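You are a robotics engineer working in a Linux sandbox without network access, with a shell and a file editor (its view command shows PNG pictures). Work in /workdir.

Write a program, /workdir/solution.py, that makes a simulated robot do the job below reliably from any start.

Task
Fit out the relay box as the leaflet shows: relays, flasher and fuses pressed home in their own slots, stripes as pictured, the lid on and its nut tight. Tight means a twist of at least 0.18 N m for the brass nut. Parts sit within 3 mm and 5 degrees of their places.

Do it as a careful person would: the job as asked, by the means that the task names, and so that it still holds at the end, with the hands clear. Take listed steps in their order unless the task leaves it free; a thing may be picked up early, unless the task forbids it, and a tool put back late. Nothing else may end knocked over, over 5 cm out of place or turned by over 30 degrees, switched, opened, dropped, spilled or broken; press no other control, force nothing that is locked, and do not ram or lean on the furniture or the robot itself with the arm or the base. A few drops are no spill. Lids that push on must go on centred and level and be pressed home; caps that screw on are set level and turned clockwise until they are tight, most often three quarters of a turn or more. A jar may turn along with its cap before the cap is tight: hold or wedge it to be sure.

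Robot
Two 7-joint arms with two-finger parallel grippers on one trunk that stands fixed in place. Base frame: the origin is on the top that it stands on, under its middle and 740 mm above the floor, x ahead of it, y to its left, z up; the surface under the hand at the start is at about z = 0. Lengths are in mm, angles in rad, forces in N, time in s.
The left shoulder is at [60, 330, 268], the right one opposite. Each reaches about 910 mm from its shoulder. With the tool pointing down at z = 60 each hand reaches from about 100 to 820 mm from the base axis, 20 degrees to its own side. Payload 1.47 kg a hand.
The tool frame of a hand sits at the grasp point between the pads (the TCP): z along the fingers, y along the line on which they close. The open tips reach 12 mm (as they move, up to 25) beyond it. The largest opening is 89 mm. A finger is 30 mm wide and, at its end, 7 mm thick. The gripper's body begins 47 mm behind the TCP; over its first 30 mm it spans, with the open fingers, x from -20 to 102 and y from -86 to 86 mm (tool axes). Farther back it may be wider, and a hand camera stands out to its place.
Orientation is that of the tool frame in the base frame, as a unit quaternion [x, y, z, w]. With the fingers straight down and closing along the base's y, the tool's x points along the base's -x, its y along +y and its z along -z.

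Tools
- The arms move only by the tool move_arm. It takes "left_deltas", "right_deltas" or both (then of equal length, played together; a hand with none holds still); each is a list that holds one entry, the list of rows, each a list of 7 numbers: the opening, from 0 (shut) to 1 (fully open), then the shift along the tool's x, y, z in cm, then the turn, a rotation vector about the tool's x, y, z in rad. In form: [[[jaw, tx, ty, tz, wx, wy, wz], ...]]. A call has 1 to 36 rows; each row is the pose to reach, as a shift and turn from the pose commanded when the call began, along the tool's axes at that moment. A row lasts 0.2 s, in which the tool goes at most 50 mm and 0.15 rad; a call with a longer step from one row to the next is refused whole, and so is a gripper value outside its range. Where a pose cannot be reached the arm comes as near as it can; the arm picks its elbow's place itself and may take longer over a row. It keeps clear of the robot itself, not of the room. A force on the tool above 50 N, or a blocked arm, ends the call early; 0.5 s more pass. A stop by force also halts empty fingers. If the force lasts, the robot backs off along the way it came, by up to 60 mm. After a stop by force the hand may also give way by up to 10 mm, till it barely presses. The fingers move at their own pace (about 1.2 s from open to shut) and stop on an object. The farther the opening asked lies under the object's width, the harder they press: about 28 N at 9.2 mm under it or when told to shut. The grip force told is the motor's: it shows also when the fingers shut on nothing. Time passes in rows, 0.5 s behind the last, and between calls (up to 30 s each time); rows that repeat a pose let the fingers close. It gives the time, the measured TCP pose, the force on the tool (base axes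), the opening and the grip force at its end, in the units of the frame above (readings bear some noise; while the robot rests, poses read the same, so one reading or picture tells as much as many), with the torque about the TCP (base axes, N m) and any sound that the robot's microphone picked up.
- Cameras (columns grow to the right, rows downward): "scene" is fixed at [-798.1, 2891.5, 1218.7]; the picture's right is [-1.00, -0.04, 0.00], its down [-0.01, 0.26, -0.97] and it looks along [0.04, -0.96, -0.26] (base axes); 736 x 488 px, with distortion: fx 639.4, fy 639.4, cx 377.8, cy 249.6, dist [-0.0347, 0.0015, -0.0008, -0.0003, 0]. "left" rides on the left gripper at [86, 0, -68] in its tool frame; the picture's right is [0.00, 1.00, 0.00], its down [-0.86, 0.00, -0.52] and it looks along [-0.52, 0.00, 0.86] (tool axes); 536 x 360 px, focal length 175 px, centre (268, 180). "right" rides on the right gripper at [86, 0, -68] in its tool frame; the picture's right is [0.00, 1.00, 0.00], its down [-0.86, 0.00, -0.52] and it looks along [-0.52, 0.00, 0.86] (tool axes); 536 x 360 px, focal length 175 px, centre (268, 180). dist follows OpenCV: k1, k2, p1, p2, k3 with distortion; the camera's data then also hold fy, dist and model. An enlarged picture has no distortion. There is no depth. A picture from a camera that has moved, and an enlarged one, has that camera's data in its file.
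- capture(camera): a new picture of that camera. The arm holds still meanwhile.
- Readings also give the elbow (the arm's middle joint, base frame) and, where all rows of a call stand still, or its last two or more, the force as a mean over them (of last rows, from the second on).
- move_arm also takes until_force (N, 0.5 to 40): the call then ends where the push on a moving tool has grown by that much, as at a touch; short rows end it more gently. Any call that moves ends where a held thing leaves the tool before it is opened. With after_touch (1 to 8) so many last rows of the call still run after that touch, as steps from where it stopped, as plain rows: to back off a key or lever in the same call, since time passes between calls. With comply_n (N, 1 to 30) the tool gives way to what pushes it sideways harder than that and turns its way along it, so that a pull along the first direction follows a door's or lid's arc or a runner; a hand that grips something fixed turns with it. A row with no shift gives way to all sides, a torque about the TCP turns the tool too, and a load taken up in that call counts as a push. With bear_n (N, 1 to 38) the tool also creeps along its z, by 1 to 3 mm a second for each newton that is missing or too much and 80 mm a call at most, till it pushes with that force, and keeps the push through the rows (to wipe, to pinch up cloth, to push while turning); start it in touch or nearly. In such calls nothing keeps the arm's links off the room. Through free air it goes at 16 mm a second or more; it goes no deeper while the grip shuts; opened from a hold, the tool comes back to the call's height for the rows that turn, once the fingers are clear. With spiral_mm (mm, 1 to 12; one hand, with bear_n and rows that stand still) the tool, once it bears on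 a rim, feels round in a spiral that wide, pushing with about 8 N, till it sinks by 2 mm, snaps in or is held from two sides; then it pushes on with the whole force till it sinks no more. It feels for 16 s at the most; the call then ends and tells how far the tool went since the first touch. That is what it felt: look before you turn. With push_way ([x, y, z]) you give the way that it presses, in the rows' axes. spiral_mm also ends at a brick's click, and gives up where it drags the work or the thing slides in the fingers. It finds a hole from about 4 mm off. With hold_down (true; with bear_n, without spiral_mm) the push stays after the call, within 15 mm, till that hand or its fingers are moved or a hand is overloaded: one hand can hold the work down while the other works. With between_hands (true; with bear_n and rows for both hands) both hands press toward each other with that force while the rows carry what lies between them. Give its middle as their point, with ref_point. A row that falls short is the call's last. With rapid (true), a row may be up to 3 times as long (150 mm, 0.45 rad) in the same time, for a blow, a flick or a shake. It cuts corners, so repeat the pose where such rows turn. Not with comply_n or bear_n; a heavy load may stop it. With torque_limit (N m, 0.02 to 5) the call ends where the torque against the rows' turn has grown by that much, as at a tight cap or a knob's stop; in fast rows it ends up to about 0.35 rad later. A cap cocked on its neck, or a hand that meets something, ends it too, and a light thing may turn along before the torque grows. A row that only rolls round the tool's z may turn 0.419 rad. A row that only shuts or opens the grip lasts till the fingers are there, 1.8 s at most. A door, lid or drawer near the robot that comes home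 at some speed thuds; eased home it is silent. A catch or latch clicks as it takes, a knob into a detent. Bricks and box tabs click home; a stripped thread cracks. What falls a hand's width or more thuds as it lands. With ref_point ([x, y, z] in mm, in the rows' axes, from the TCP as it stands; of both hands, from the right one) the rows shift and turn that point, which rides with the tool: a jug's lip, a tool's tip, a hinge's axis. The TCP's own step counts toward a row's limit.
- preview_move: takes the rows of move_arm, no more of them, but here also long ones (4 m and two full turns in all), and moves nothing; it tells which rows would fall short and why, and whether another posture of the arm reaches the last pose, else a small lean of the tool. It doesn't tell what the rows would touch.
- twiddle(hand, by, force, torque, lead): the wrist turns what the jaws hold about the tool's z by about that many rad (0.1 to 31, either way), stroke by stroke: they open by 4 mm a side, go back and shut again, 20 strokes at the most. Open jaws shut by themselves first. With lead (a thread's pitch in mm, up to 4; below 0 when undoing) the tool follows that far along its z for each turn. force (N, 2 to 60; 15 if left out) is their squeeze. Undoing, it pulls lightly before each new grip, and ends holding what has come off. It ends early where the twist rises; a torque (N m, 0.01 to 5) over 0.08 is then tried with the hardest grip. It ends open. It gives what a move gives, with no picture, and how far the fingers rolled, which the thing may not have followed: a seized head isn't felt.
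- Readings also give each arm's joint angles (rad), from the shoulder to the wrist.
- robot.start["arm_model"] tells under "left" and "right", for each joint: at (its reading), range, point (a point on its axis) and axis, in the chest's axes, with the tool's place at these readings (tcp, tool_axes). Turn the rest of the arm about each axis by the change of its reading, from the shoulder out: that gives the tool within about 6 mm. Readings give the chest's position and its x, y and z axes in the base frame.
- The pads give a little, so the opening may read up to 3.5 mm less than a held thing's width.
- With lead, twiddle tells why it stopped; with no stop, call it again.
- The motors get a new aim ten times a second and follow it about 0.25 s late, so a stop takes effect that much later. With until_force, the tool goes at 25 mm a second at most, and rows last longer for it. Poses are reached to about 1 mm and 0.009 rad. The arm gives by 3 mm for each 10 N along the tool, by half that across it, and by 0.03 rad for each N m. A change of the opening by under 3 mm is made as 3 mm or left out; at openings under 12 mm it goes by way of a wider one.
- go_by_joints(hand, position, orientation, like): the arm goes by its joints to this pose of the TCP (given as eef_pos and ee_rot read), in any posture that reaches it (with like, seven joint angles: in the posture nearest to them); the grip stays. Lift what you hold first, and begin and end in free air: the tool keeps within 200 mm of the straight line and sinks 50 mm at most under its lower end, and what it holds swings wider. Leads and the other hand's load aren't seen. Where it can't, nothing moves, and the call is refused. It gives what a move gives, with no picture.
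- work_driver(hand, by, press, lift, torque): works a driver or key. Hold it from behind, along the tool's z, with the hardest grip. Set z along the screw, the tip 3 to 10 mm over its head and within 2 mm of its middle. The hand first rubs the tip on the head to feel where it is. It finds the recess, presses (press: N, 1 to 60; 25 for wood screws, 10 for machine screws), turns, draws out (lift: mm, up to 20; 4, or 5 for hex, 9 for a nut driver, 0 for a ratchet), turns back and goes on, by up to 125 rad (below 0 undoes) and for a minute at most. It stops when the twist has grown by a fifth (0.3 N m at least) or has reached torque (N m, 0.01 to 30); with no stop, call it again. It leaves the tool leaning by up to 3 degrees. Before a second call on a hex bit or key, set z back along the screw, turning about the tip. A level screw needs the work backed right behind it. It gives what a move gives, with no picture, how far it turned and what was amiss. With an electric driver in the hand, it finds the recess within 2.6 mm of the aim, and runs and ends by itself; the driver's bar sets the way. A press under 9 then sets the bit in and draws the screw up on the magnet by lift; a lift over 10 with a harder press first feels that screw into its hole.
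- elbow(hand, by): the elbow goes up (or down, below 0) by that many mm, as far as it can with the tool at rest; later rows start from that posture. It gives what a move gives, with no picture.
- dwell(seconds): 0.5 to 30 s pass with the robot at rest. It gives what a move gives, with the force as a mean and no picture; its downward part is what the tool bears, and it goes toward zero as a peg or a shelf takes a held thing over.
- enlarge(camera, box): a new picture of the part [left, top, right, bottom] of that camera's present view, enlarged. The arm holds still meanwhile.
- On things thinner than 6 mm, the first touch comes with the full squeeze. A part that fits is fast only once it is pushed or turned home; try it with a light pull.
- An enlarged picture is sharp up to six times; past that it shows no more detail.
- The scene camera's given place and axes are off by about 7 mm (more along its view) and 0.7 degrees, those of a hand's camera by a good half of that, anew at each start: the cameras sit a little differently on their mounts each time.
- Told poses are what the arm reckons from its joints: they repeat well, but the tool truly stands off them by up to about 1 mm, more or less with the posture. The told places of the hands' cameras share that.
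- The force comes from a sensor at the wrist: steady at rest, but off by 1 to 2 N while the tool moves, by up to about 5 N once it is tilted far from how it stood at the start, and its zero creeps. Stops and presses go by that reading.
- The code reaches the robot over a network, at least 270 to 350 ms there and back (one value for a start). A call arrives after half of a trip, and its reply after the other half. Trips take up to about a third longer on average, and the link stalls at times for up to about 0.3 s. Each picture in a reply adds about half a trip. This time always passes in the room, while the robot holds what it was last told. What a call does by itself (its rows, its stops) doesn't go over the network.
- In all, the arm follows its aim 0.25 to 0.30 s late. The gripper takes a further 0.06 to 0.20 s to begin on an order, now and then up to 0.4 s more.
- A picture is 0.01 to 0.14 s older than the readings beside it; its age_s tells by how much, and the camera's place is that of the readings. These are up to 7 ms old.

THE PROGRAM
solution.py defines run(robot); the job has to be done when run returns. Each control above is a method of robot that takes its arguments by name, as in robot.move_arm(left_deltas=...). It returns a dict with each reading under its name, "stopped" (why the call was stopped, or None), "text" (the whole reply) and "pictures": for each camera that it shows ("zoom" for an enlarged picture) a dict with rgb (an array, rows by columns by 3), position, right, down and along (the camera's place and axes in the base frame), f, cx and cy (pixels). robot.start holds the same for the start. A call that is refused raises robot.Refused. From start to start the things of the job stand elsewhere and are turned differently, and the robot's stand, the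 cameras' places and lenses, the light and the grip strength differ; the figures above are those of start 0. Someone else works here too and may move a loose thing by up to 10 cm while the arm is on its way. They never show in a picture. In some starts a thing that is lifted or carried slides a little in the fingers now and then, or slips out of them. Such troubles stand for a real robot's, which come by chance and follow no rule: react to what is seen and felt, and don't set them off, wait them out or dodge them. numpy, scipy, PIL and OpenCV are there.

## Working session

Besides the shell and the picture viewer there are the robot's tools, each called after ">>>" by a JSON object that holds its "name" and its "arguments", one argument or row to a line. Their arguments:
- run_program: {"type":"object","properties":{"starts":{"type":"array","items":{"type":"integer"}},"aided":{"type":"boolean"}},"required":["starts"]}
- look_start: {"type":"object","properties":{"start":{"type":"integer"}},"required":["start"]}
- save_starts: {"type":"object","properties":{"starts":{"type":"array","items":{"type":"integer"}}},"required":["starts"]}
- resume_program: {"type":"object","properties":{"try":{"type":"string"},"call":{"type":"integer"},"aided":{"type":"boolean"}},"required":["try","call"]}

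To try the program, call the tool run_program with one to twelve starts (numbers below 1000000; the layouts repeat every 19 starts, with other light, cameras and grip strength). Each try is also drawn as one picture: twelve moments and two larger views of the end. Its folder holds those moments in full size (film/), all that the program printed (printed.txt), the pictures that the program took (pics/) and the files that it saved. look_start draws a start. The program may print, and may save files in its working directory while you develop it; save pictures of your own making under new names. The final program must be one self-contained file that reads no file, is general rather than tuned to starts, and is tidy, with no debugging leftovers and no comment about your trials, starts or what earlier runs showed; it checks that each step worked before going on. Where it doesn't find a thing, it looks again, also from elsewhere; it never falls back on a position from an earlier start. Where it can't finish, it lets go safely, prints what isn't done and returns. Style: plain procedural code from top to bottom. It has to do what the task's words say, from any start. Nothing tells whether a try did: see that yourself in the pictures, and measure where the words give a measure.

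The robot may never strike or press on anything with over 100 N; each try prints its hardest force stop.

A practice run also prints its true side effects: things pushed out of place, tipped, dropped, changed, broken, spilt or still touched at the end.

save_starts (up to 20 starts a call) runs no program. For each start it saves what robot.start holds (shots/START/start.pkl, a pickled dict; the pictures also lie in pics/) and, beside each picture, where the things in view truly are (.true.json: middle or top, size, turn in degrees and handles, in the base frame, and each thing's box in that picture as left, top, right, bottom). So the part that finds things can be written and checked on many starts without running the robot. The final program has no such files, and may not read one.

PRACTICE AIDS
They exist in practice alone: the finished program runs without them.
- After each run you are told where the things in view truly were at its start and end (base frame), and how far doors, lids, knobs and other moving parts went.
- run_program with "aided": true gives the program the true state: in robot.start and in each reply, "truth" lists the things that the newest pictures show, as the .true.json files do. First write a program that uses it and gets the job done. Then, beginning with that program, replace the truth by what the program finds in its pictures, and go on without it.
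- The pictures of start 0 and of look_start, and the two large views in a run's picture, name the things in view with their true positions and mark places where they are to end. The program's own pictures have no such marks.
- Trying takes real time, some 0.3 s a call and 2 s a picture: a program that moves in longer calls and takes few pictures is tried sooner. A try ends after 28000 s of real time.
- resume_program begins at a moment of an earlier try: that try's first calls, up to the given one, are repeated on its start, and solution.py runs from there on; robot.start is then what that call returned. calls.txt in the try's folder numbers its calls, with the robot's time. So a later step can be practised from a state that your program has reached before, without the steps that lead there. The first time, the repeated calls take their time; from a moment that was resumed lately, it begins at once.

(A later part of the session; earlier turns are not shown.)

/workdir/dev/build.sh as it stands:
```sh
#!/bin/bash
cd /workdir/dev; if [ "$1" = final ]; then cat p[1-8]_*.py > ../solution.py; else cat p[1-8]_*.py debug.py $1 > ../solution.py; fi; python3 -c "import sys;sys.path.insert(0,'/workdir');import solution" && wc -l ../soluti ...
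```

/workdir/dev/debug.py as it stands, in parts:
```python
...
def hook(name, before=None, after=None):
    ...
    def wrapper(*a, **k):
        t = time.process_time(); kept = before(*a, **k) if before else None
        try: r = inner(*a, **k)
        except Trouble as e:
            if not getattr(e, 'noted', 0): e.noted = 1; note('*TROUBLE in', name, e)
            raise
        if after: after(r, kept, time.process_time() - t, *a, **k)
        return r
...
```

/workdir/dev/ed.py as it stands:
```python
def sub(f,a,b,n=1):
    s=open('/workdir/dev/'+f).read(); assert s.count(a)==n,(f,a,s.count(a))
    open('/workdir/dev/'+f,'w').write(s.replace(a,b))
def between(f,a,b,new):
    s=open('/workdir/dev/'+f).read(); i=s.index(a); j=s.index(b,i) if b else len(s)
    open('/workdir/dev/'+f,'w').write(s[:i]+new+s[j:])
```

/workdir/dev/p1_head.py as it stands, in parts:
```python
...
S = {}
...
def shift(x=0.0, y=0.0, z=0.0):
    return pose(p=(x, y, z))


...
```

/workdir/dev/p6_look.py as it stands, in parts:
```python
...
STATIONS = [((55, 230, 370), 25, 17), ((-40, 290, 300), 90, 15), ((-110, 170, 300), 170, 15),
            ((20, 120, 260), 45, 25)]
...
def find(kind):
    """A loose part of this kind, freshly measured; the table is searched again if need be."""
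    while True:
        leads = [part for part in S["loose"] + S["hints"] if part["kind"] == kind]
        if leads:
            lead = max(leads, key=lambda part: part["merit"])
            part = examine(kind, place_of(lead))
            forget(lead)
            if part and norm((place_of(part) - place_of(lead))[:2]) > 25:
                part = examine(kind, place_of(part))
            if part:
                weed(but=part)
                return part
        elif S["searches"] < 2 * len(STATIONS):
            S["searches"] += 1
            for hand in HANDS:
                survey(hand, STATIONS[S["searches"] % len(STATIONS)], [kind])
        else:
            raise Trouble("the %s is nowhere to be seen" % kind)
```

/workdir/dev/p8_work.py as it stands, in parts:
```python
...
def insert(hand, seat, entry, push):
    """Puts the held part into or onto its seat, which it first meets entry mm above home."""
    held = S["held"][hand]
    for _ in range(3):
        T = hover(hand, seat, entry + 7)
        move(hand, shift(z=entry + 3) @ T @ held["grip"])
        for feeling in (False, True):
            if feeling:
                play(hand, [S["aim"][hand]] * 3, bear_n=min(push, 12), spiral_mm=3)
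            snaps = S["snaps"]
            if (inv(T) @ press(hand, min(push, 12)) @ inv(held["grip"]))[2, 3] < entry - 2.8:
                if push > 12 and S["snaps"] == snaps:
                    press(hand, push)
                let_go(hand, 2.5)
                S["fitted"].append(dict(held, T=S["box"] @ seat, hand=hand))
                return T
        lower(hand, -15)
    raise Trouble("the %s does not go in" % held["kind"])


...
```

```bash
cd /workdir; grep -H 'TROUBLE' runs/0{10,15,17,20,22,23,24,26,29}_*/notes.txt | grep 'fingers missed\|not where it was\|slipped' | sed -e 's/runs.//' -e 's/.notes.txt:/ /' -e 's/\*TROUBLE in//' | awk '{k=$1; c[k]++; if(c[k]<=3) print}' | cut -c1-110; ls -d runs/0{10,15,17,20,22,23,24,26,29}_* | wc -l
```

```text
010_start1 [567 #389]  pick_up the fingers missed the orange fuse
015_start21 [907 #387]  pick_up the fingers missed the yellow fuse
015_start25 [519 #261]  pick_up the fingers missed the green fuse
015_start30 [1406 #649]  pick_up the fingers missed the red fuse
015_start34 [1247 #498]  pick_up the fingers missed the blue fuse
015_start34 [1386 #598]  pick_up the fingers missed the blue fuse
015_start34 [2486 #1446]  hover the nut slipped out of the fingers
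017_start19 [965 #611]  set_down the red fuse slipped out of the fingers
017_start22 [902 #556]  pick_up the fingers missed the yellow fuse
017_start22 [927 #570]  pick_up the fingers missed the yellow fuse
017_start22 [959 #585]  pick_up the fingers missed the yellow fuse
017_start24 [462 #264]  pick_up the fingers missed the green fuse
017_start24 [1285 #762]  hover the lid slipped out of the fingers
017_start24 [3336 #1492]  pick_up the fingers missed the lid
017_start25 [1431 #851]  pick_up the fingers missed the nut
017_start25 [1539 #989]  pick_up the fingers missed the nut
017_start28 [570 #335]  pick_up the orange fuse is not where it was
017_start28 [1355 #828]  pick_up the nut slipped out of the fingers
017_start29 [453 #262]  pick_up the fingers missed the green fuse
020_start22 [549 #324]  pick_up the fingers missed the orange fuse
020_start22 [1019 #591]  pick_up the fingers missed the yellow fuse
020_start22 [1045 #605]  pick_up the fingers missed the yellow fuse
020_start28 [567 #327]  pick_up the fingers missed the orange fuse
020_start28 [934 #534]  pick_up the fingers missed the blue fuse
020_start28 [1624 #923]  pick_up the nut slipped out of the fingers
020_start30 [1181 #695]  pick_up the fingers missed the red fuse
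020_start32 [558 #334]  pick_up the fingers missed the orange fuse
022_start22 [710 #421]  set_down the yellow fuse slipped out of the fingers
022_start24 [517 #278]  pick_up the fingers missed the green fuse
022_start30 [1270 #743]  pick_up the fingers missed the red fuse
023_start37 [623 #351]  pick_up the fingers missed the orange fuse
023_start38 [600 #358]  pick_up the fingers missed the orange fuse
024_start39 [1510 #891]  hover the nut slipped out of the fingers
024_start39 [1609 #933]  hover the nut slipped out of the fingers
024_start40 [641 #386]  pick_up the fingers missed the yellow fuse
024_start45 [1296 #773]  hover the lid slipped out of the fingers
026_start41 [783 #453]  pick_up the yellow fuse is not where it was
026_start41 [1052 #617]  pick_up the fingers missed the yellow fuse
026_start41 [1389 #825]  set_down the nut slipped out of the fingers
026_start44 [1335 #800]  pick_up the fingers missed the nut
026_start47 [575 #343]  set_down the orange fuse slipped out of the fingers
026_start51 [840 #491]  pick_up the fingers missed the blue fuse
029_start43 [1239 #702]  pick_up the fingers missed the red fuse
029_start47 [786 #442]  set_down the yellow fuse slipped out of the fingers
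029_start47 [1575 #896]  hover the nut slipped out of the fingers
58
```

```bash
cd /workdir && sleep 100; pgrep -f t42.py; python3 - <<'E'
import re,numpy as np
d=[];n=0
for l in open('/workdir/v/new.txt'):
    l=re.sub(' +',' ',l.strip())
    m=re.findall(r' m(\d\.\d\d)',l); n+=1
    if len(m)==2:
        d.append(float(m[0])-float(m[1]))
        if d[-1]<-0.05: print(l[:170])
    elif len(m)==1 or 'None' not in l: print('CHG',l[:170])
print(n,np.percentile(d,[1,5,50,95]).round(2))
E
```

```text
029_start43 135 red fuse [200. 62. 16.] z[ 0.94 -0.34 -0. ] m0.76 err 0.9 11s | was 200. 62. 16.] z[ 0.94 -0.34 -0. ] m0.81
026_start50 20 lid [ 298. -310. 69.] z[-0. 0. 1.] m0.71 err 1.4 24s | was 298. -311. 67.] z[-0.01 0.1 1. ] m0.76
022_start24 62 green fuse [365. 246. 16.] z[ 0.81 0.58 -0. ] m0.78 err 1.1 8s | was 365. 246. 16.] z[ 0.81 0.58 -0. ] m0.84
251 [-0.05 -0.02  0.    0.01]
```

```bash
cd /workdir && dev/build.sh
```

```text
2004 ../solution.py
```

>>> {"name": "run_program", "arguments": {
  "starts": [54,55,56,57,68,70]
}}

```text
start 54: the program ran to its end; ended at 1632 s after 867 calls; force stops 0; side effects: none; picture: runs/033_start54/film.png
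truly, at the start (base frame, mm): clear lid middle [249.0, -324.0, 43.0], turned 178.0 degrees; blade fuse middle [282.0, 264.0, 17.0], turned -146.0 degrees; blade fuse middle [237.0, 280.0, 35.0], turned -90.0 degrees; blade fuse middle [426.0, 245.0, 17.0], turned -88.0 degrees; blade fuse middle [313.0, 316.0, 17.0], turned 81.0 degrees; blade fuse middle [419.0, 329.0, 13.0], turned 90.0 degrees; blade fuse middle [442.0, 177.0, 17.0], turned 1.0 degrees; lamp relay middle [362.0, 275.0, 38.0], turned -90.0 degrees; lamp relay middle [362.0, 107.0, 38.0], turned 0.0 degrees; horn relay middle [362.0, 219.0, 38.0], turned -180.0 degrees; flasher can middle [362.0, 163.0, 41.0], turned -90.0 degrees; brass nut middle [226.0, -2.0, 20.0], turned 115.0 degrees; relay box middle [347.0, -50.0, 69.0], turned -90.0 degrees; wiring leaflet middle [581.0, -42.0, 133.0], turned -90.0 degrees; wiring board middle [312.0, -50.0, 15.0], turned -90.0 degrees; ignition coil box middle [302.0, 425.0, 28.0], turned -84.0 degrees
truly, at the end (base frame, mm): clear lid middle [349.0, -50.0, 80.0], turned -90.0 degrees; blade fuse middle [326.0, 22.0, 63.0], turned 90.0 degrees; blade fuse middle [326.0, -7.0, 63.0], turned -90.0 degrees; blade fuse middle [326.0, -36.0, 63.0], turned 90.0 degrees; blade fuse middle [326.0, -65.0, 63.0], turned -90.0 degrees; blade fuse middle [326.0, -94.0, 63.0], turned 90.0 degrees; blade fuse middle [326.0, -123.0, 63.0], turned 90.0 degrees; lamp relay middle [377.0, 19.0, 66.0], turned -90.0 degrees; lamp relay middle [377.0, -27.0, 66.0], turned -90.0 degrees; horn relay middle [377.0, -73.0, 66.0], turned -90.0 degrees; flasher can middle [377.0, -119.0, 69.0], turned -90.0 degrees; brass nut middle [348.0, -50.0, 119.0], turned 117.0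 degrees; red tape gun middle [315.0, -525.0, 29.0], turned 0.0 degrees; ignition coil box middle [302.0, 425.0, 28.0], turned -84.0 degrees; brake cylinder middle [202.0, 420.0, 23.0], turned -102.0 degrees
While fitting the yellow fuse, the fingers missed the yellow fuse.
The relay box is fitted out.

start 55: the program ran to its end; ended at 2017 s after 1004 calls; force stops 0; side effects: none; picture: runs/033_start55/film.png
truly, at the start (base frame, mm): clear lid middle [360.0, -251.0, 43.0], turned 5.0 degrees; blade fuse middle [358.0, 431.0, 10.0], turned 70.0 degrees; blade fuse middle [263.0, 341.0, 17.0], turned 0.0 degrees; blade fuse middle [228.0, 366.0, 17.0], turned -64.0 degrees; blade fuse middle [187.0, 344.0, 35.0], turned -90.0 degrees; blade fuse middle [247.0, 272.0, 17.0], turned 13.0 degrees; blade fuse middle [196.0, 133.0, 17.0], turned -15.0 degrees; lamp relay middle [312.0, 375.0, 38.0], turned -90.0 degrees; lamp relay middle [312.0, 207.0, 38.0], turned 0.0 degrees; horn relay middle [312.0, 319.0, 38.0], turned 180.0 degrees; flasher can middle [312.0, 263.0, 41.0], turned -90.0 degrees; wiring leaflet middle [522.0, 50.0, 133.0], turned -90.0 degrees; ignition coil box middle [252.0, 525.0, 28.0], turned -84.0 degrees; relay box middle [297.0, 50.0, 69.0], turned -90.0 degrees; brake cylinder middle [152.0, 520.0, 23.0], turned -102.0 degrees; wiring board middle [262.0, 50.0, 15.0], turned -90.0 degrees
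truly, at the end (base frame, mm): clear lid middle [298.0, 51.0, 80.0], turned 90.0 degrees; blade fuse middle [275.0, 122.0, 63.0], turned 90.0 degrees; blade fuse middle [276.0, 93.0, 63.0], turned -90.0 degrees; blade fuse middle [276.0, 6.0, 63.0], turned -90.0 degrees; blade fuse middle [276.0, 35.0, 63.0], turned 90.0 degrees; blade fuse middle [276.0, 64.0, 63.0], turned -90.0 degrees; blade fuse middle [276.0, -23.0, 63.0], turned -90.0 degrees; lamp relay middle [327.0, 119.0, 66.0], turned -90.0 degrees; lamp relay middle [327.0, 73.0, 66.0], turned -90.0 degrees; horn relay middle [327.0, 27.0, 66.0], turned -90.0 degrees; flasher can middle [327.0, -19.0, 69.0], turned -88.0 degrees; brass nut middle [298.0, 50.0, 119.0], turned 146.0 degrees; ignition coil box middle [252.0, 525.0, 28.0], turned -84.0 degrees; red tape gun middle [265.0, -425.0, 29.0], turned 0.0 degrees; brake cylinder middle [152.0, 520.0, 23.0], turned -102.0 degrees
While fitting the yellow fuse, the fingers missed the yellow fuse.
While fitting the blue fuse, the blue fuse slipped out of the fingers.
The relay box is fitted out.

start 56: the program ran to its end; ended at 1568 s after 862 calls; force stops 0; side effects: none; picture: runs/033_start56/film.png
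truly, at the start (base frame, mm): clear lid middle [270.0, -344.0, 43.0], turned -17.0 degrees; blade fuse middle [237.0, 172.0, 35.0], turned -90.0 degrees; blade fuse middle [466.0, 271.0, 5.0], turned -38.0 degrees; blade fuse middle [306.0, 275.0, 17.0], turned 109.0 degrees; blade fuse middle [437.0, 185.0, 17.0], turned 26.0 degrees; blade fuse middle [239.0, 52.0, 17.0], turned 11.0 degrees; blade fuse middle [301.0, 205.0, 17.0], turned 33.0 degrees; lamp relay middle [362.0, 275.0, 38.0], turned -90.0 degrees; lamp relay middle [362.0, 107.0, 38.0], turned 0.0 degrees; horn relay middle [362.0, 219.0, 38.0], turned -180.0 degrees; flasher can middle [362.0, 163.0, 41.0], turned -90.0 degrees; brass nut middle [220.0, -205.0, 20.0], turned -150.0 degrees; ignition coil box middle [302.0, 425.0, 28.0], turned -84.0 degrees; wiring leaflet middle [574.0, -67.0, 133.0], turned -88.0 degrees; relay box middle [347.0, -50.0, 69.0], turned -90.0 degrees; brake cylinder middle [202.0, 420.0, 23.0], turned -102.0 degrees
truly, at the end (base frame, mm): clear lid middle [349.0, -49.0, 80.0], turned 90.0 degrees; blade fuse middle [326.0, 22.0, 63.0], turned -90.0 degrees; blade fuse middle [326.0, -7.0, 63.0], turned 90.0 degrees; blade fuse middle [326.0, -36.0, 63.0], turned 90.0 degrees; blade fuse middle [326.0, -65.0, 63.0], turned 90.0 degrees; blade fuse middle [326.0, -94.0, 63.0], turned 90.0 degrees; blade fuse middle [326.0, -123.0, 63.0], turned 90.0 degrees; lamp relay middle [377.0, 19.0, 66.0], turned -90.0 degrees; lamp relay middle [377.0, -27.0, 66.0], turned -90.0 degrees; horn relay middle [377.0, -73.0, 66.0], turned -90.0 degrees; flasher can middle [377.0, -119.0, 69.0], turned -90.0 degrees; brass nut middle [348.0, -50.0, 118.0], turned -165.0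 degrees; red tape gun middle [315.0, -525.0, 29.0], turned 0.0 degrees; ignition coil box middle [302.0, 425.0, 28.0], turned -84.0 degrees; brake cylinder middle [202.0, 420.0, 23.0], turned -102.0 degrees
The relay box is fitted out.

start 57: the program ran to its end; ended at 1631 s after 849 calls; force stops 0; side effects: none; picture: runs/033_start57/film.png
truly, at the start (base frame, mm): clear lid middle [357.0, -295.0, 43.0], turned -86.0 degrees; blade fuse middle [307.0, 266.0, 17.0], turned 77.0 degrees; blade fuse middle [314.0, 324.0, 17.0], turned 77.0 degrees; blade fuse middle [237.0, 100.0, 35.0], turned -90.0 degrees; blade fuse middle [426.0, 304.0, 17.0], turned -108.0 degrees; blade fuse middle [236.0, -12.0, 17.0], turned -70.0 degrees; blade fuse middle [300.0, 198.0, 17.0], turned -81.0 degrees; lamp relay middle [362.0, 275.0, 38.0], turned -90.0 degrees; lamp relay middle [362.0, 107.0, 38.0], turned 0.0 degrees; horn relay middle [362.0, 219.0, 38.0], turned -180.0 degrees; flasher can middle [362.0, 163.0, 41.0], turned -90.0 degrees; brass nut middle [201.0, -338.0, 20.0], turned 150.0 degrees; relay box middle [347.0, -50.0, 69.0], turned -90.0 degrees; wiring leaflet middle [580.0, -15.0, 133.0], turned -92.0 degrees; wiring board middle [312.0, -50.0, 15.0], turned -90.0 degrees; ignition coil box middle [302.0, 425.0, 28.0], turned -84.0 degrees
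truly, at the end (base frame, mm): clear lid middle [349.0, -49.0, 80.0], turned -90.0 degrees; blade fuse middle [326.0, 22.0, 63.0], turned -90.0 degrees; blade fuse middle [326.0, -7.0, 63.0], turned 90.0 degrees; blade fuse middle [326.0, -94.0, 63.0], turned -90.0 degrees; blade fuse middle [326.0, -65.0, 63.0], turned 90.0 degrees; blade fuse middle [326.0, -36.0, 63.0], turned 90.0 degrees; blade fuse middle [326.0, -123.0, 63.0], turned 90.0 degrees; lamp relay middle [377.0, 19.0, 66.0], turned -89.0 degrees; lamp relay middle [377.0, -27.0, 66.0], turned -90.0 degrees; horn relay middle [377.0, -73.0, 66.0], turned -90.0 degrees; flasher can middle [377.0, -119.0, 69.0], turned -91.0 degrees; brass nut middle [348.0, -50.0, 118.0], turned -167.0 degrees; red tape gun middle [315.0, -525.0, 29.0], turned 0.0 degrees; ignition coil box middle [302.0, 425.0, 28.0], turned -84.0 degrees; brake cylinder middle [202.0, 420.0, 23.0], turned -102.0 degrees
The relay box is fitted out.

start 68: the program ran to its end; ended at 1600 s after 834 calls; force stops 0; side effects: none; picture: runs/033_start68/film.png
truly, at the start (base frame, mm): clear lid middle [307.0, -295.0, 43.0], turned -86.0 degrees; blade fuse middle [384.0, 200.0, 17.0], turned 22.0 degrees; blade fuse middle [374.0, 316.0, 17.0], turned 111.0 degrees; blade fuse middle [190.0, -93.0, 17.0], turned -6.0 degrees; blade fuse middle [258.0, 210.0, 17.0], turned -24.0 degrees; blade fuse middle [312.0, 316.0, 17.0], turned 91.0 degrees; blade fuse middle [199.0, 324.0, 17.0], turned 80.0 degrees; lamp relay middle [312.0, 275.0, 38.0], turned -90.0 degrees; lamp relay middle [312.0, 107.0, 38.0], turned 0.0 degrees; horn relay middle [312.0, 219.0, 38.0], turned -180.0 degrees; flasher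 can middle [312.0, 163.0, 41.0], turned -90.0 degrees; brass nut middle [129.0, -28.0, 20.0], turned 171.0 degrees; wiring leaflet middle [524.0, -16.0, 133.0], turned -89.0 degrees; relay box middle [297.0, -50.0, 69.0], turned -90.0 degrees; wiring board middle [262.0, -50.0, 15.0], turned -90.0 degrees
truly, at the end (base frame, mm): clear lid middle [299.0, -49.0, 80.0], turned -90.0 degrees; blade fuse middle [276.0, 22.0, 63.0], turned 90.0 degrees; blade fuse middle [276.0, -7.0, 63.0], turned 90.0 degrees; blade fuse middle [276.0, -94.0, 63.0], turned -90.0 degrees; blade fuse middle [276.0, -65.0, 63.0], turned 90.0 degrees; blade fuse middle [276.0, -36.0, 63.0], turned 90.0 degrees; blade fuse middle [276.0, -123.0, 63.0], turned 90.0 degrees; lamp relay middle [327.0, 19.0, 66.0], turned -90.0 degrees; lamp relay middle [327.0, -27.0, 66.0], turned -91.0 degrees; horn relay middle [327.0, -73.0, 66.0], turned -90.0 degrees; flasher can middle [327.0, -119.0, 69.0], turned -90.0 degrees; brass nut middle [298.0, -50.0, 118.0], turned -180.0 degrees; red tape gun middle [265.0, -525.0, 29.0], turned 0.0 degrees; ignition coil box middle [252.0, 425.0, 28.0], turned -84.0 degrees; brake cylinder middle [152.0, 420.0, 23.0], turned -102.0 degrees
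While fitting the green fuse, the fingers missed the green fuse.
The relay box is fitted out.

start 70: the program ran to its end; ended at 1637 s after 853 calls; force stops 0; side effects: none; picture: runs/033_start70/film.png
truly, at the start (base frame, mm): clear lid middle [361.0, -322.0, 43.0], turned -82.0 degrees; blade fuse middle [433.0, 261.0, 17.0], turned -41.0 degrees; blade fuse middle [432.0, 305.0, 17.0], turned 59.0 degrees; blade fuse middle [249.0, -54.0, 17.0], turned -170.0 degrees; blade fuse middle [267.0, 324.0, 15.0], turned 90.0 degrees; blade fuse middle [285.0, 215.0, 17.0], turned -104.0 degrees; blade fuse middle [315.0, 311.0, 17.0], turned 58.0 degrees; lamp relay middle [362.0, 275.0, 38.0], turned -90.0 degrees; lamp relay middle [362.0, 107.0, 38.0], turned 0.0 degrees; horn relay middle [362.0, 219.0, 38.0], turned -180.0 degrees; flasher can middle [362.0, 163.0, 41.0], turned -90.0 degrees; brass nut middle [215.0, -98.0, 20.0], turned 95.0 degrees; relay box middle [347.0, -50.0, 69.0], turned -90.0 degrees; wiring leaflet middle [573.0, -67.0, 133.0], turned -89.0 degrees; wiring board middle [312.0, -50.0, 15.0], turned -90.0 degrees
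truly, at the end (base frame, mm): clear lid middle [349.0, -49.0, 80.0], turned -90.0 degrees; blade fuse middle [326.0, 23.0, 63.0], turned 90.0 degrees; blade fuse middle [326.0, -6.0, 63.0], turned 90.0 degrees; blade fuse middle [326.0, -93.0, 63.0], turned 90.0 degrees; blade fuse middle [326.0, -64.0, 63.0], turned 90.0 degrees; blade fuse middle [326.0, -35.0, 63.0], turned 90.0 degrees; blade fuse middle [326.0, -122.0, 63.0], turned 90.0 degrees; lamp relay middle [377.0, 19.0, 66.0], turned -90.0 degrees; lamp relay middle [377.0, -27.0, 66.0], turned -91.0 degrees; horn relay middle [377.0, -72.0, 66.0], turned -91.0 degrees; flasher can middle [377.0, -119.0, 69.0], turned -90.0 degrees; brass nut middle [348.0, -50.0, 119.0], turned 84.0 degrees; red tape gun middle [315.0, -525.0, 29.0], turned 0.0 degrees; ignition coil box middle [302.0, 425.0, 28.0], turned -84.0 degrees; brake cylinder middle [202.0, 420.0, 23.0], turned -102.0 degrees
While fitting the nut, the nut slipped out of the fingers.
The relay box is fitted out.
```

```bash
cd /workdir; for r in runs/033_*; do echo "== $r"; grep -h 'TROUBLE\|work_free\|\*nudge\|no way\|CRASH' $r/notes.txt | sed -e 's/  */ /g' | cut -c1-130; grep -h 'twiddle' $r/notes.txt | tail -1 | sed -e 's/.*lead.: 1}//' | cut -c1-230; grep -h '\*top' $r/notes.txt | awk '{printf "%s ", $4}'; echo; done
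```

```text
== runs/033_start54
[1071 #604] *TROUBLE in pick_up the fingers missed the yellow fuse
 fingers rolled: 1.501 strokes: 3 stopped: the twist at the wrist rose to the torque asked for
1.1 1.4 0.9 0.6 0.5 0.9 0.7 0.8 0.7 2.6 0.1 0.8 
== runs/033_start55
[839 #451] *TROUBLE in pick_up the fingers missed the yellow fuse
[1134 #600] *TROUBLE in hover the blue fuse slipped out of the fingers
 fingers rolled: 4.067 strokes: 4 stopped: the twist at the wrist rose to the torque asked for
0.6 0.8 0.4 0.1 1.2 0.5 0.3 1.2 0.0 0.2 0.6 0.8 
== runs/033_start56
 fingers rolled: 4.485 strokes: 4 stopped: the twist at the wrist rose to the torque asked for
0.2 0.4 -0.1 -0.5 0.2 0.6 0.5 1.9 0.0 2.1 0.4 0.2 
== runs/033_start57
 fingers rolled: 3.613 strokes: 4 stopped: the twist at the wrist rose to the torque asked for
1.6 1.1 0.9 0.7 0.9 0.5 0.4 0.7 0.9 -0.1 0.4 0.5 
== runs/033_start68
[519 #276] *TROUBLE in pick_up the fingers missed the green fuse
 fingers rolled: 4.922 strokes: 4 stopped: the twist at the wrist rose to the torque asked for
0.9 0.5 0.5 -0.1 1.4 1.1 0.8 2.3 0.1 1.8 0.9 0.3 
== runs/033_start70
[1374 #793] *TROUBLE in hover the nut slipped out of the fingers
 fingers rolled: 1.902 strokes: 3 stopped: the twist at the wrist rose to the torque asked for
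0.9 1.4 0.9 0.7 0.3 1.2 0.8 1.1 0.3 0.5 0.6 0.8 
```

View /workdir/runs/033_start55/film.png

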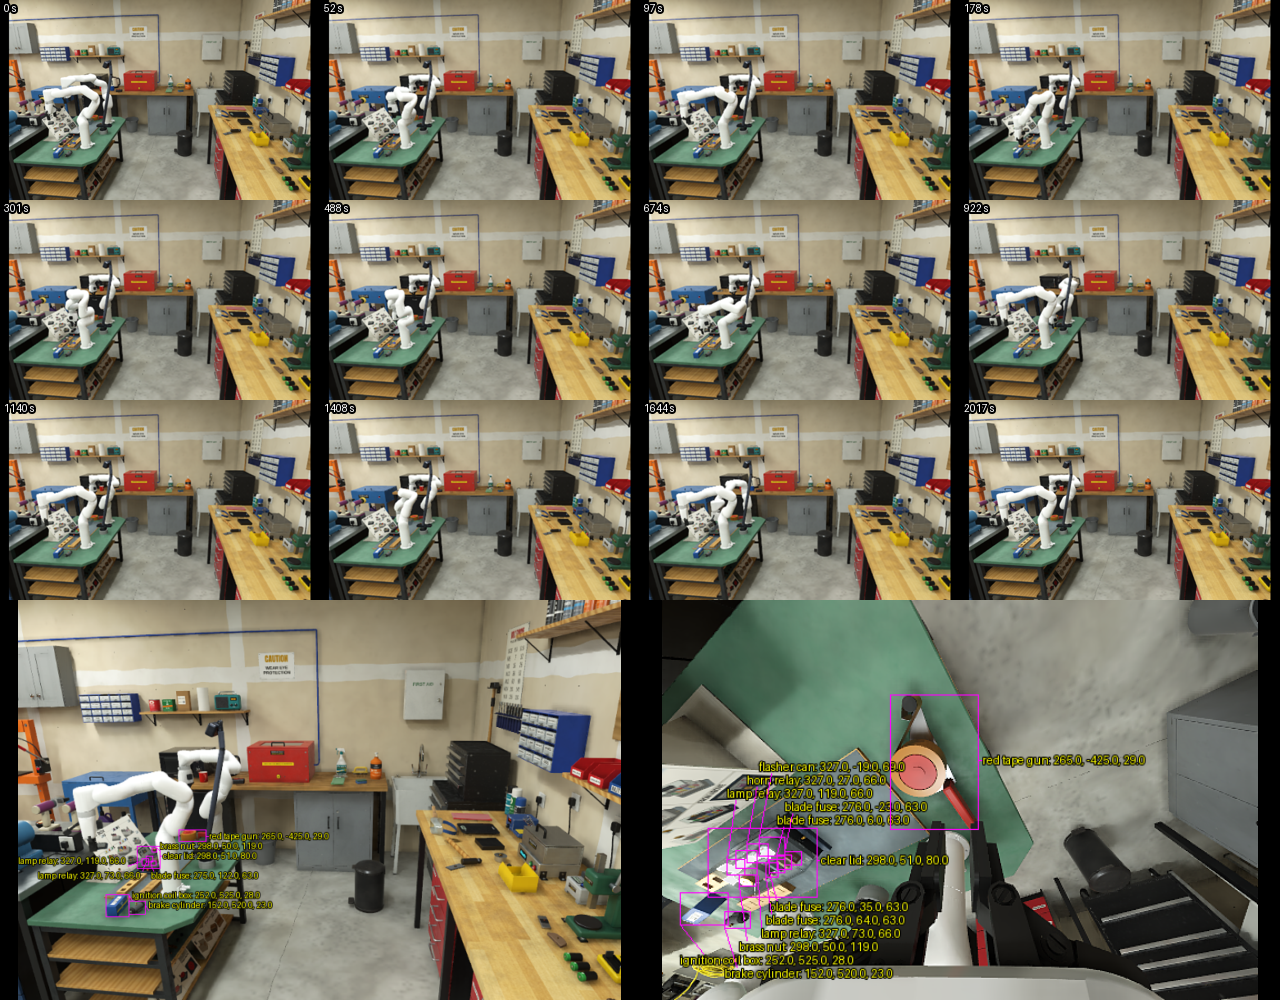

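```bash
cd /workdir && python3 - <<'E'
import re,glob
rows=[]
for f in sorted(glob.glob('runs/0[23][0-9]_*/notes.txt')):
    L=open(f).read().split('\n')
    for i,l in enumerate(L):
        if '*STEP' in l: step=l.split('STEP')[-1][-16:]; hov='';pr=''
        if ' hover [' in l: hov=l.split('hover')[1]
        if ' pressed ' in l: pr=l.split('pressed')[1]
        if 'grip err' in l: ge=l.split('grip')[1][:24]
        m=re.search(r'\*top (\S+)',l)
        if m and 'fuse' in step and float(m[1])>1.7: rows.append((float(m[1]),f.split('/')[1],step,re.sub(' +',' ',L[i-1].split('] ',1)[1][:48]),re.sub(' +',' ',hov),pr))
for r in sorted(rows)[::-1]: print(*r)
E
grep -n -B34 '\*top 2.6' runs/033_start54/notes.txt | sed -e 's/  */ /g' -e 's/ q [-0-9. ]*/ /' | cut -c1-150
```

```text
2.6 033_start54 ing the red fuse mv1 r [ 323.7 -124.2 134.9] l0 c-180 F [-0.9, 0  [-0.8 -0.9 -1.7] [-0.3 0. 0.3] deck 0.62  32 height -0.4
2.6 029_start41  the yellow fuse mv1 r [323.7 5.9 133.9] l1 c-180 F [0.8, 0.1,   [-1.5 -0.7 -2.1] [-0.3 -0.2 0.2] deck 0.72  32 height -1.6
2.5 029_start41 ng the blue fuse mv1 r [324.4 36.2 134.8] l0 c-180 F [0.6, 0.3,   [-1.5 -0.8 -1.8] [-0.4 0.1 0.2] deck 0.74  32 height -2.0
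2.3 033_start68 ng the blue fuse mv1 r [274.6 -65.6 134.7] l1 c-179 F [0.1, 0.0,   [-1. -1.1 -1.4] [-0.4 0.1 0.3] deck 0.75  32 height -1.4
2.2 023_start35 ing the red fuse mv1 r [ 324.7 -123.1 133.6] l1 c-179 F [0.9, 0.  [-1. -1.1 -1.7] [-0.3 0. 0.3] deck 0.70  32 height -1.8
2.1 033_start56 ing the red fuse mv1 r [ 324.3 -123.4 134.6] l0 c-179 F [-0.2, 0  [-1.2 -1.2 -1.4] [-0.3 0.1 0.3] deck 0.71  32 height -0.1
1.9 033_start56 ng the blue fuse mv1 r [324.1 -65.6 133.6] l0 c-180 F [-0.2, 0.2,  [-1.2 -1.1 -1.5] [-0.4 0.1 0.3] deck 0.68  32 height -0.8
1.8 033_start68 ing the red fuse mv1 r [ 274.8 -123. 133.8] l0 c-180 F [0.5, 0.  [-1.1 -1.2 -0.9] [-0.6 0.1 0.4] deck 0.77  32 height -0.7
926-[1259 #718] pic 142 r measure_grip
927-[1259 #718] deck r [-1.1 -0.8 -2.1] [-0.3 0. 0.3] 0.57
928-[1259 #719] pic 143 r measure_grip
929-[1259 #720] pic 144 l measure_grip
930-[1259 #720] deck l [-1.9 -0.8 0.2] [-0.1 0.1 -0. ] 0.74
931-[1259 #720] grip err mid [-0.53 0.4 1.37] rot [ 0.27 -0.2 -0.06] score [0.61 0.63 0.63 0.62]
932-[1259 #720] hover [-0.8 -0.9 -1.7] [-0.3 0. 0.3] deck 0.62
933-[1262 #721] mv1 r [ 326.3 -123.5 109.3] l1 c-180 F [-1.0, 0.2, -0.6] w 8.7 g 27.9 
934-[1264 #722] mv16 r [ 326.6 -122.9 104.9] l1 c-180 F [-0.6, 0.7, -0.5] w 8.7 g 27.7 {'until_force': 5} stopped in row 4 (right hand): the force on 
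935-[1265 #723] mv1 r [ 326.8 -122.8 103.8] l1 c-180 F [-2.3, -1.5, 6.1] w 8.7 g 27.4 
936-[1266 #724] mv1 r [ 326.7 -123. 102.5] l1 c-180 F [-2.0, 0.5, 6.5] w 8.7 g 28.0 
937-[1267 #725] mv1 r [ 326.6 -122.8 100.5] l1 c-180 F [-1.3, 0.9, 6.0] w 8.7 g 27.9 
938-[1268 #726] mv1 r [ 326.6 -122.8 100.1] l1 c-180 F [-2.2, 0.2, 9.1] w 8.7 g 27.9 
939-[1270 #727] mv1 r [ 326.8 -122.8 99.7] l1 c-180 F [-2.9, -0.5, 10.7] w 8.7 g 27.7 
940-[1271 #728] mv1 r [ 326.8 -123. 99.7] l0 c-180 F [-0.8, 2.9, -0.1] w 8.7 g 27.9 
941-[1271 #728] pressed 12 height 4.1
942-[1272 #729] mv16 r [ 326.8 -122.8 99.7] l1 c-180 F [-0.5, 0.4, 0.4] w 9.2 g 27.8 {'until_force': 5} stopped in row 3 (right hand): the force on th
943-[1273 #730] mv1 r [ 326.9 -122.8 99.7] l1 c-180 F [-5.2, -0.2, 9.9] w 9.2 g 27.6 
944-[1274 #731] mv1 r [ 326.9 -122.8 98.8] l1 c-180 F [-6.5, -0.3, 17.1] w 9.2 g 27.9 
945-[1275 #732] mv1 r [ 326.4 -123.1 95.2] l1 c-180 F [-2.5, 1.7, 15.0] w 9.2 g 28.1 heard: snap
946-[1276 #733] mv1 r [ 326.3 -123.4 95.2] l1 c-180 F [1.6, 3.2, -0.5] w 9.2 g 28.2 
947-[1276 #733] pressed 32 height -0.4
948-[1278 #734] mv1 r [ 326.5 -124.3 95. ] l1 c-180 F [-0.9, 0.2, -0.6] w 14.0 g 0.1 
949-[1278 #734] *inserted snaps 10
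950-[1279 #735] mv1 r [ 325.9 -123.7 126. ] l1 c-180 F [-0.5, 0.2, -0.3] w 14.0 g 0.2 
951-[1280 #736] mv1 r [ 324. -124.9 125.7] l0 c-180 F [-1.1, 0.4, -0.6] w 14.0 g 0.1 
952-[1281 #737] mv1 r [ 323.1 -124.9 125.8] l1 c-180 F [-1.0, 0.1, -0.6] w 0.0 g 22.4 
953-[1282 #738] mv1 r [ 323.5 -124.5 115.9] l1 c-180 F [-1.0, 0.2, -0.4] w 0.0 g 22.2 
954-[1285 #739] mv16 r [ 323.9 -123.9 104.7] l1 c-180 F [-0.8, 0.1, 0.1] w 0.0 g 22.1 {'until_force': 5} stopped in row 8 (right hand): the force on t
955-[1286 #740] mv1 r [ 324. -123.9 104.6] l0 c-180 F [-5.1, 0.0, 9.3] w 0.0 g 22.4 
956-[1287 #741] mv1 r [ 324. -123.6 104.5] l0 c-180 F [-4.2, -0.5, 11.1] w 0.0 g 22.0 
957-[1288 #742] mv1 r [ 323.8 -123.6 104.4] l0 c-180 F [-2.9, -0.7, 12.5] w 0.0 g 22.1 
958-[1289 #743] mv1 r [ 323.5 -124.3 104.5] l0 c-180 F [-1.4, 0.2, 0.6] w 0.0 g 22.2 
959-[1290 #744] mv1 r [ 323.7 -124.2 134.9] l0 c-180 F [-0.9, 0.5, -0.2] w 0.0 g 22.2 
960:[1290 #744] *top 2.6 snaps 10
```

```bash
cd /workdir && python3 - <<'E'
import re,glob,numpy as np,collections
R=collections.defaultdict(list)
for f in sorted(glob.glob('runs/0[23][0-9]_*/notes.txt')):
    L=open(f).read().split('\n'); hov=None
    for i,l in enumerate(L):
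        if '*STEP' in l: step=next((k for k in ('fuse','relay','flasher','lid','nut') if k in l),'')
        m=re.search(r' hover \[([^]]*)\]',l)
        if m: hov=np.array(m[1].split(),float)
        m=re.search(r'\*top (\S+)',l)
        if m and hov is not None and abs(float(m[1]))<8: R[step].append((float(m[1]),float(m[1])+hov[2],f.split('/')[1]))
for k,v in R.items():
    a=np.array([x[:2] for x in v]); print(k,len(v),'seen',np.percentile(a[:,0],[0,2,50,98,100]).round(1),'sd %.2f'%a[:,0].std(),'| nominal',np.percentile(a[:,1],[0,2,50,98,100]).round(1),'sd %.2f'%a[:,1].std())
E
tail -8 dev/p8_work.py
```

```text
relay 126 seen [-1.7 -0.7  0.8  1.6  1.8] sd 0.53 | nominal [-1.2 -0.4  0.6  1.6  1.8] sd 0.43
flasher 42 seen [-1.8 -0.7  0.4  1.3  1.5] sd 0.53 | nominal [-1.2 -0.1  0.6  1.5  1.6] sd 0.43
fuse 220 seen [-0.9 -0.2  0.6  2.2  2.6] sd 0.52 | nominal [-0.9 -0.1  0.5  1.2  1.4] sd 0.31
lid 32 seen [-0.2 -0.   0.6  1.   1.1] sd 0.31 | nominal [0.2 0.2 0.5 0.9 1. ] sd 0.23
nut 30 seen [-0.4 -0.2  0.8  1.4  1.5] sd 0.40 | nominal [-0.1  0.   0.6  1.2  1.4] sd 0.29
 1 seen [0.6 0.6 0.6 0.6 0.6] sd 0.00 | nominal [0.2 0.2 0.2 0.2 0.2] sd 0.00
        print("Stopped, as %s. Not done: %s." % (trouble, ", ".join(step[1] for step in steps)))
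    try:
        if S["boxes"]:
            persist("clearing the hands", clear_hands)
    except Trouble as trouble:
        print("The hands are not clear, as %s." % trouble)
    if not steps:
        print("The relay box is fitted out.")
```

```bash
cd /workdir && python3 - <<'E'
exec(open('/workdir/dev/ed.py').read())
sub('p8_work.py','''    """Puts the held part into or onto its seat, which it first meets entry mm above home."""''','''    """Puts the held part into or onto its seat, which it first meets entry mm above home.

    Gives the seat's pose as last seen, at the height that the calibration found.
    """''')
sub('p8_work.py','''hand=hand))
                return T
''','''hand=hand))
                return shift(z=(S["boxes"][hand] @ seat - T)[2, 3]) @ T
''')
sub('p6_look.py','''is searched again if need be."""
    while True:''','''is searched again if need be."""
    last_search = S["searches"] + 2 * len(STATIONS)
    while True:''')
sub('p6_look.py','''elif S["searches"] < 2 * len(STATIONS):''','''elif S["searches"] < last_search:''')
E
grep -n '"hand"\]' dev/p8_work.py | head; dev/build.sh
```

```text
41:    box, eye = S["boxes"][view["hand"]], camera(view)
84:        hand, opening = plan["hand"], plan["width"] + 2 * plan["gap"]
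236:            return plan["hand"]
238:            return hand_over(plan["hand"], seat)
240:            set_down(plan["hand"])
2008 ../solution.py
```

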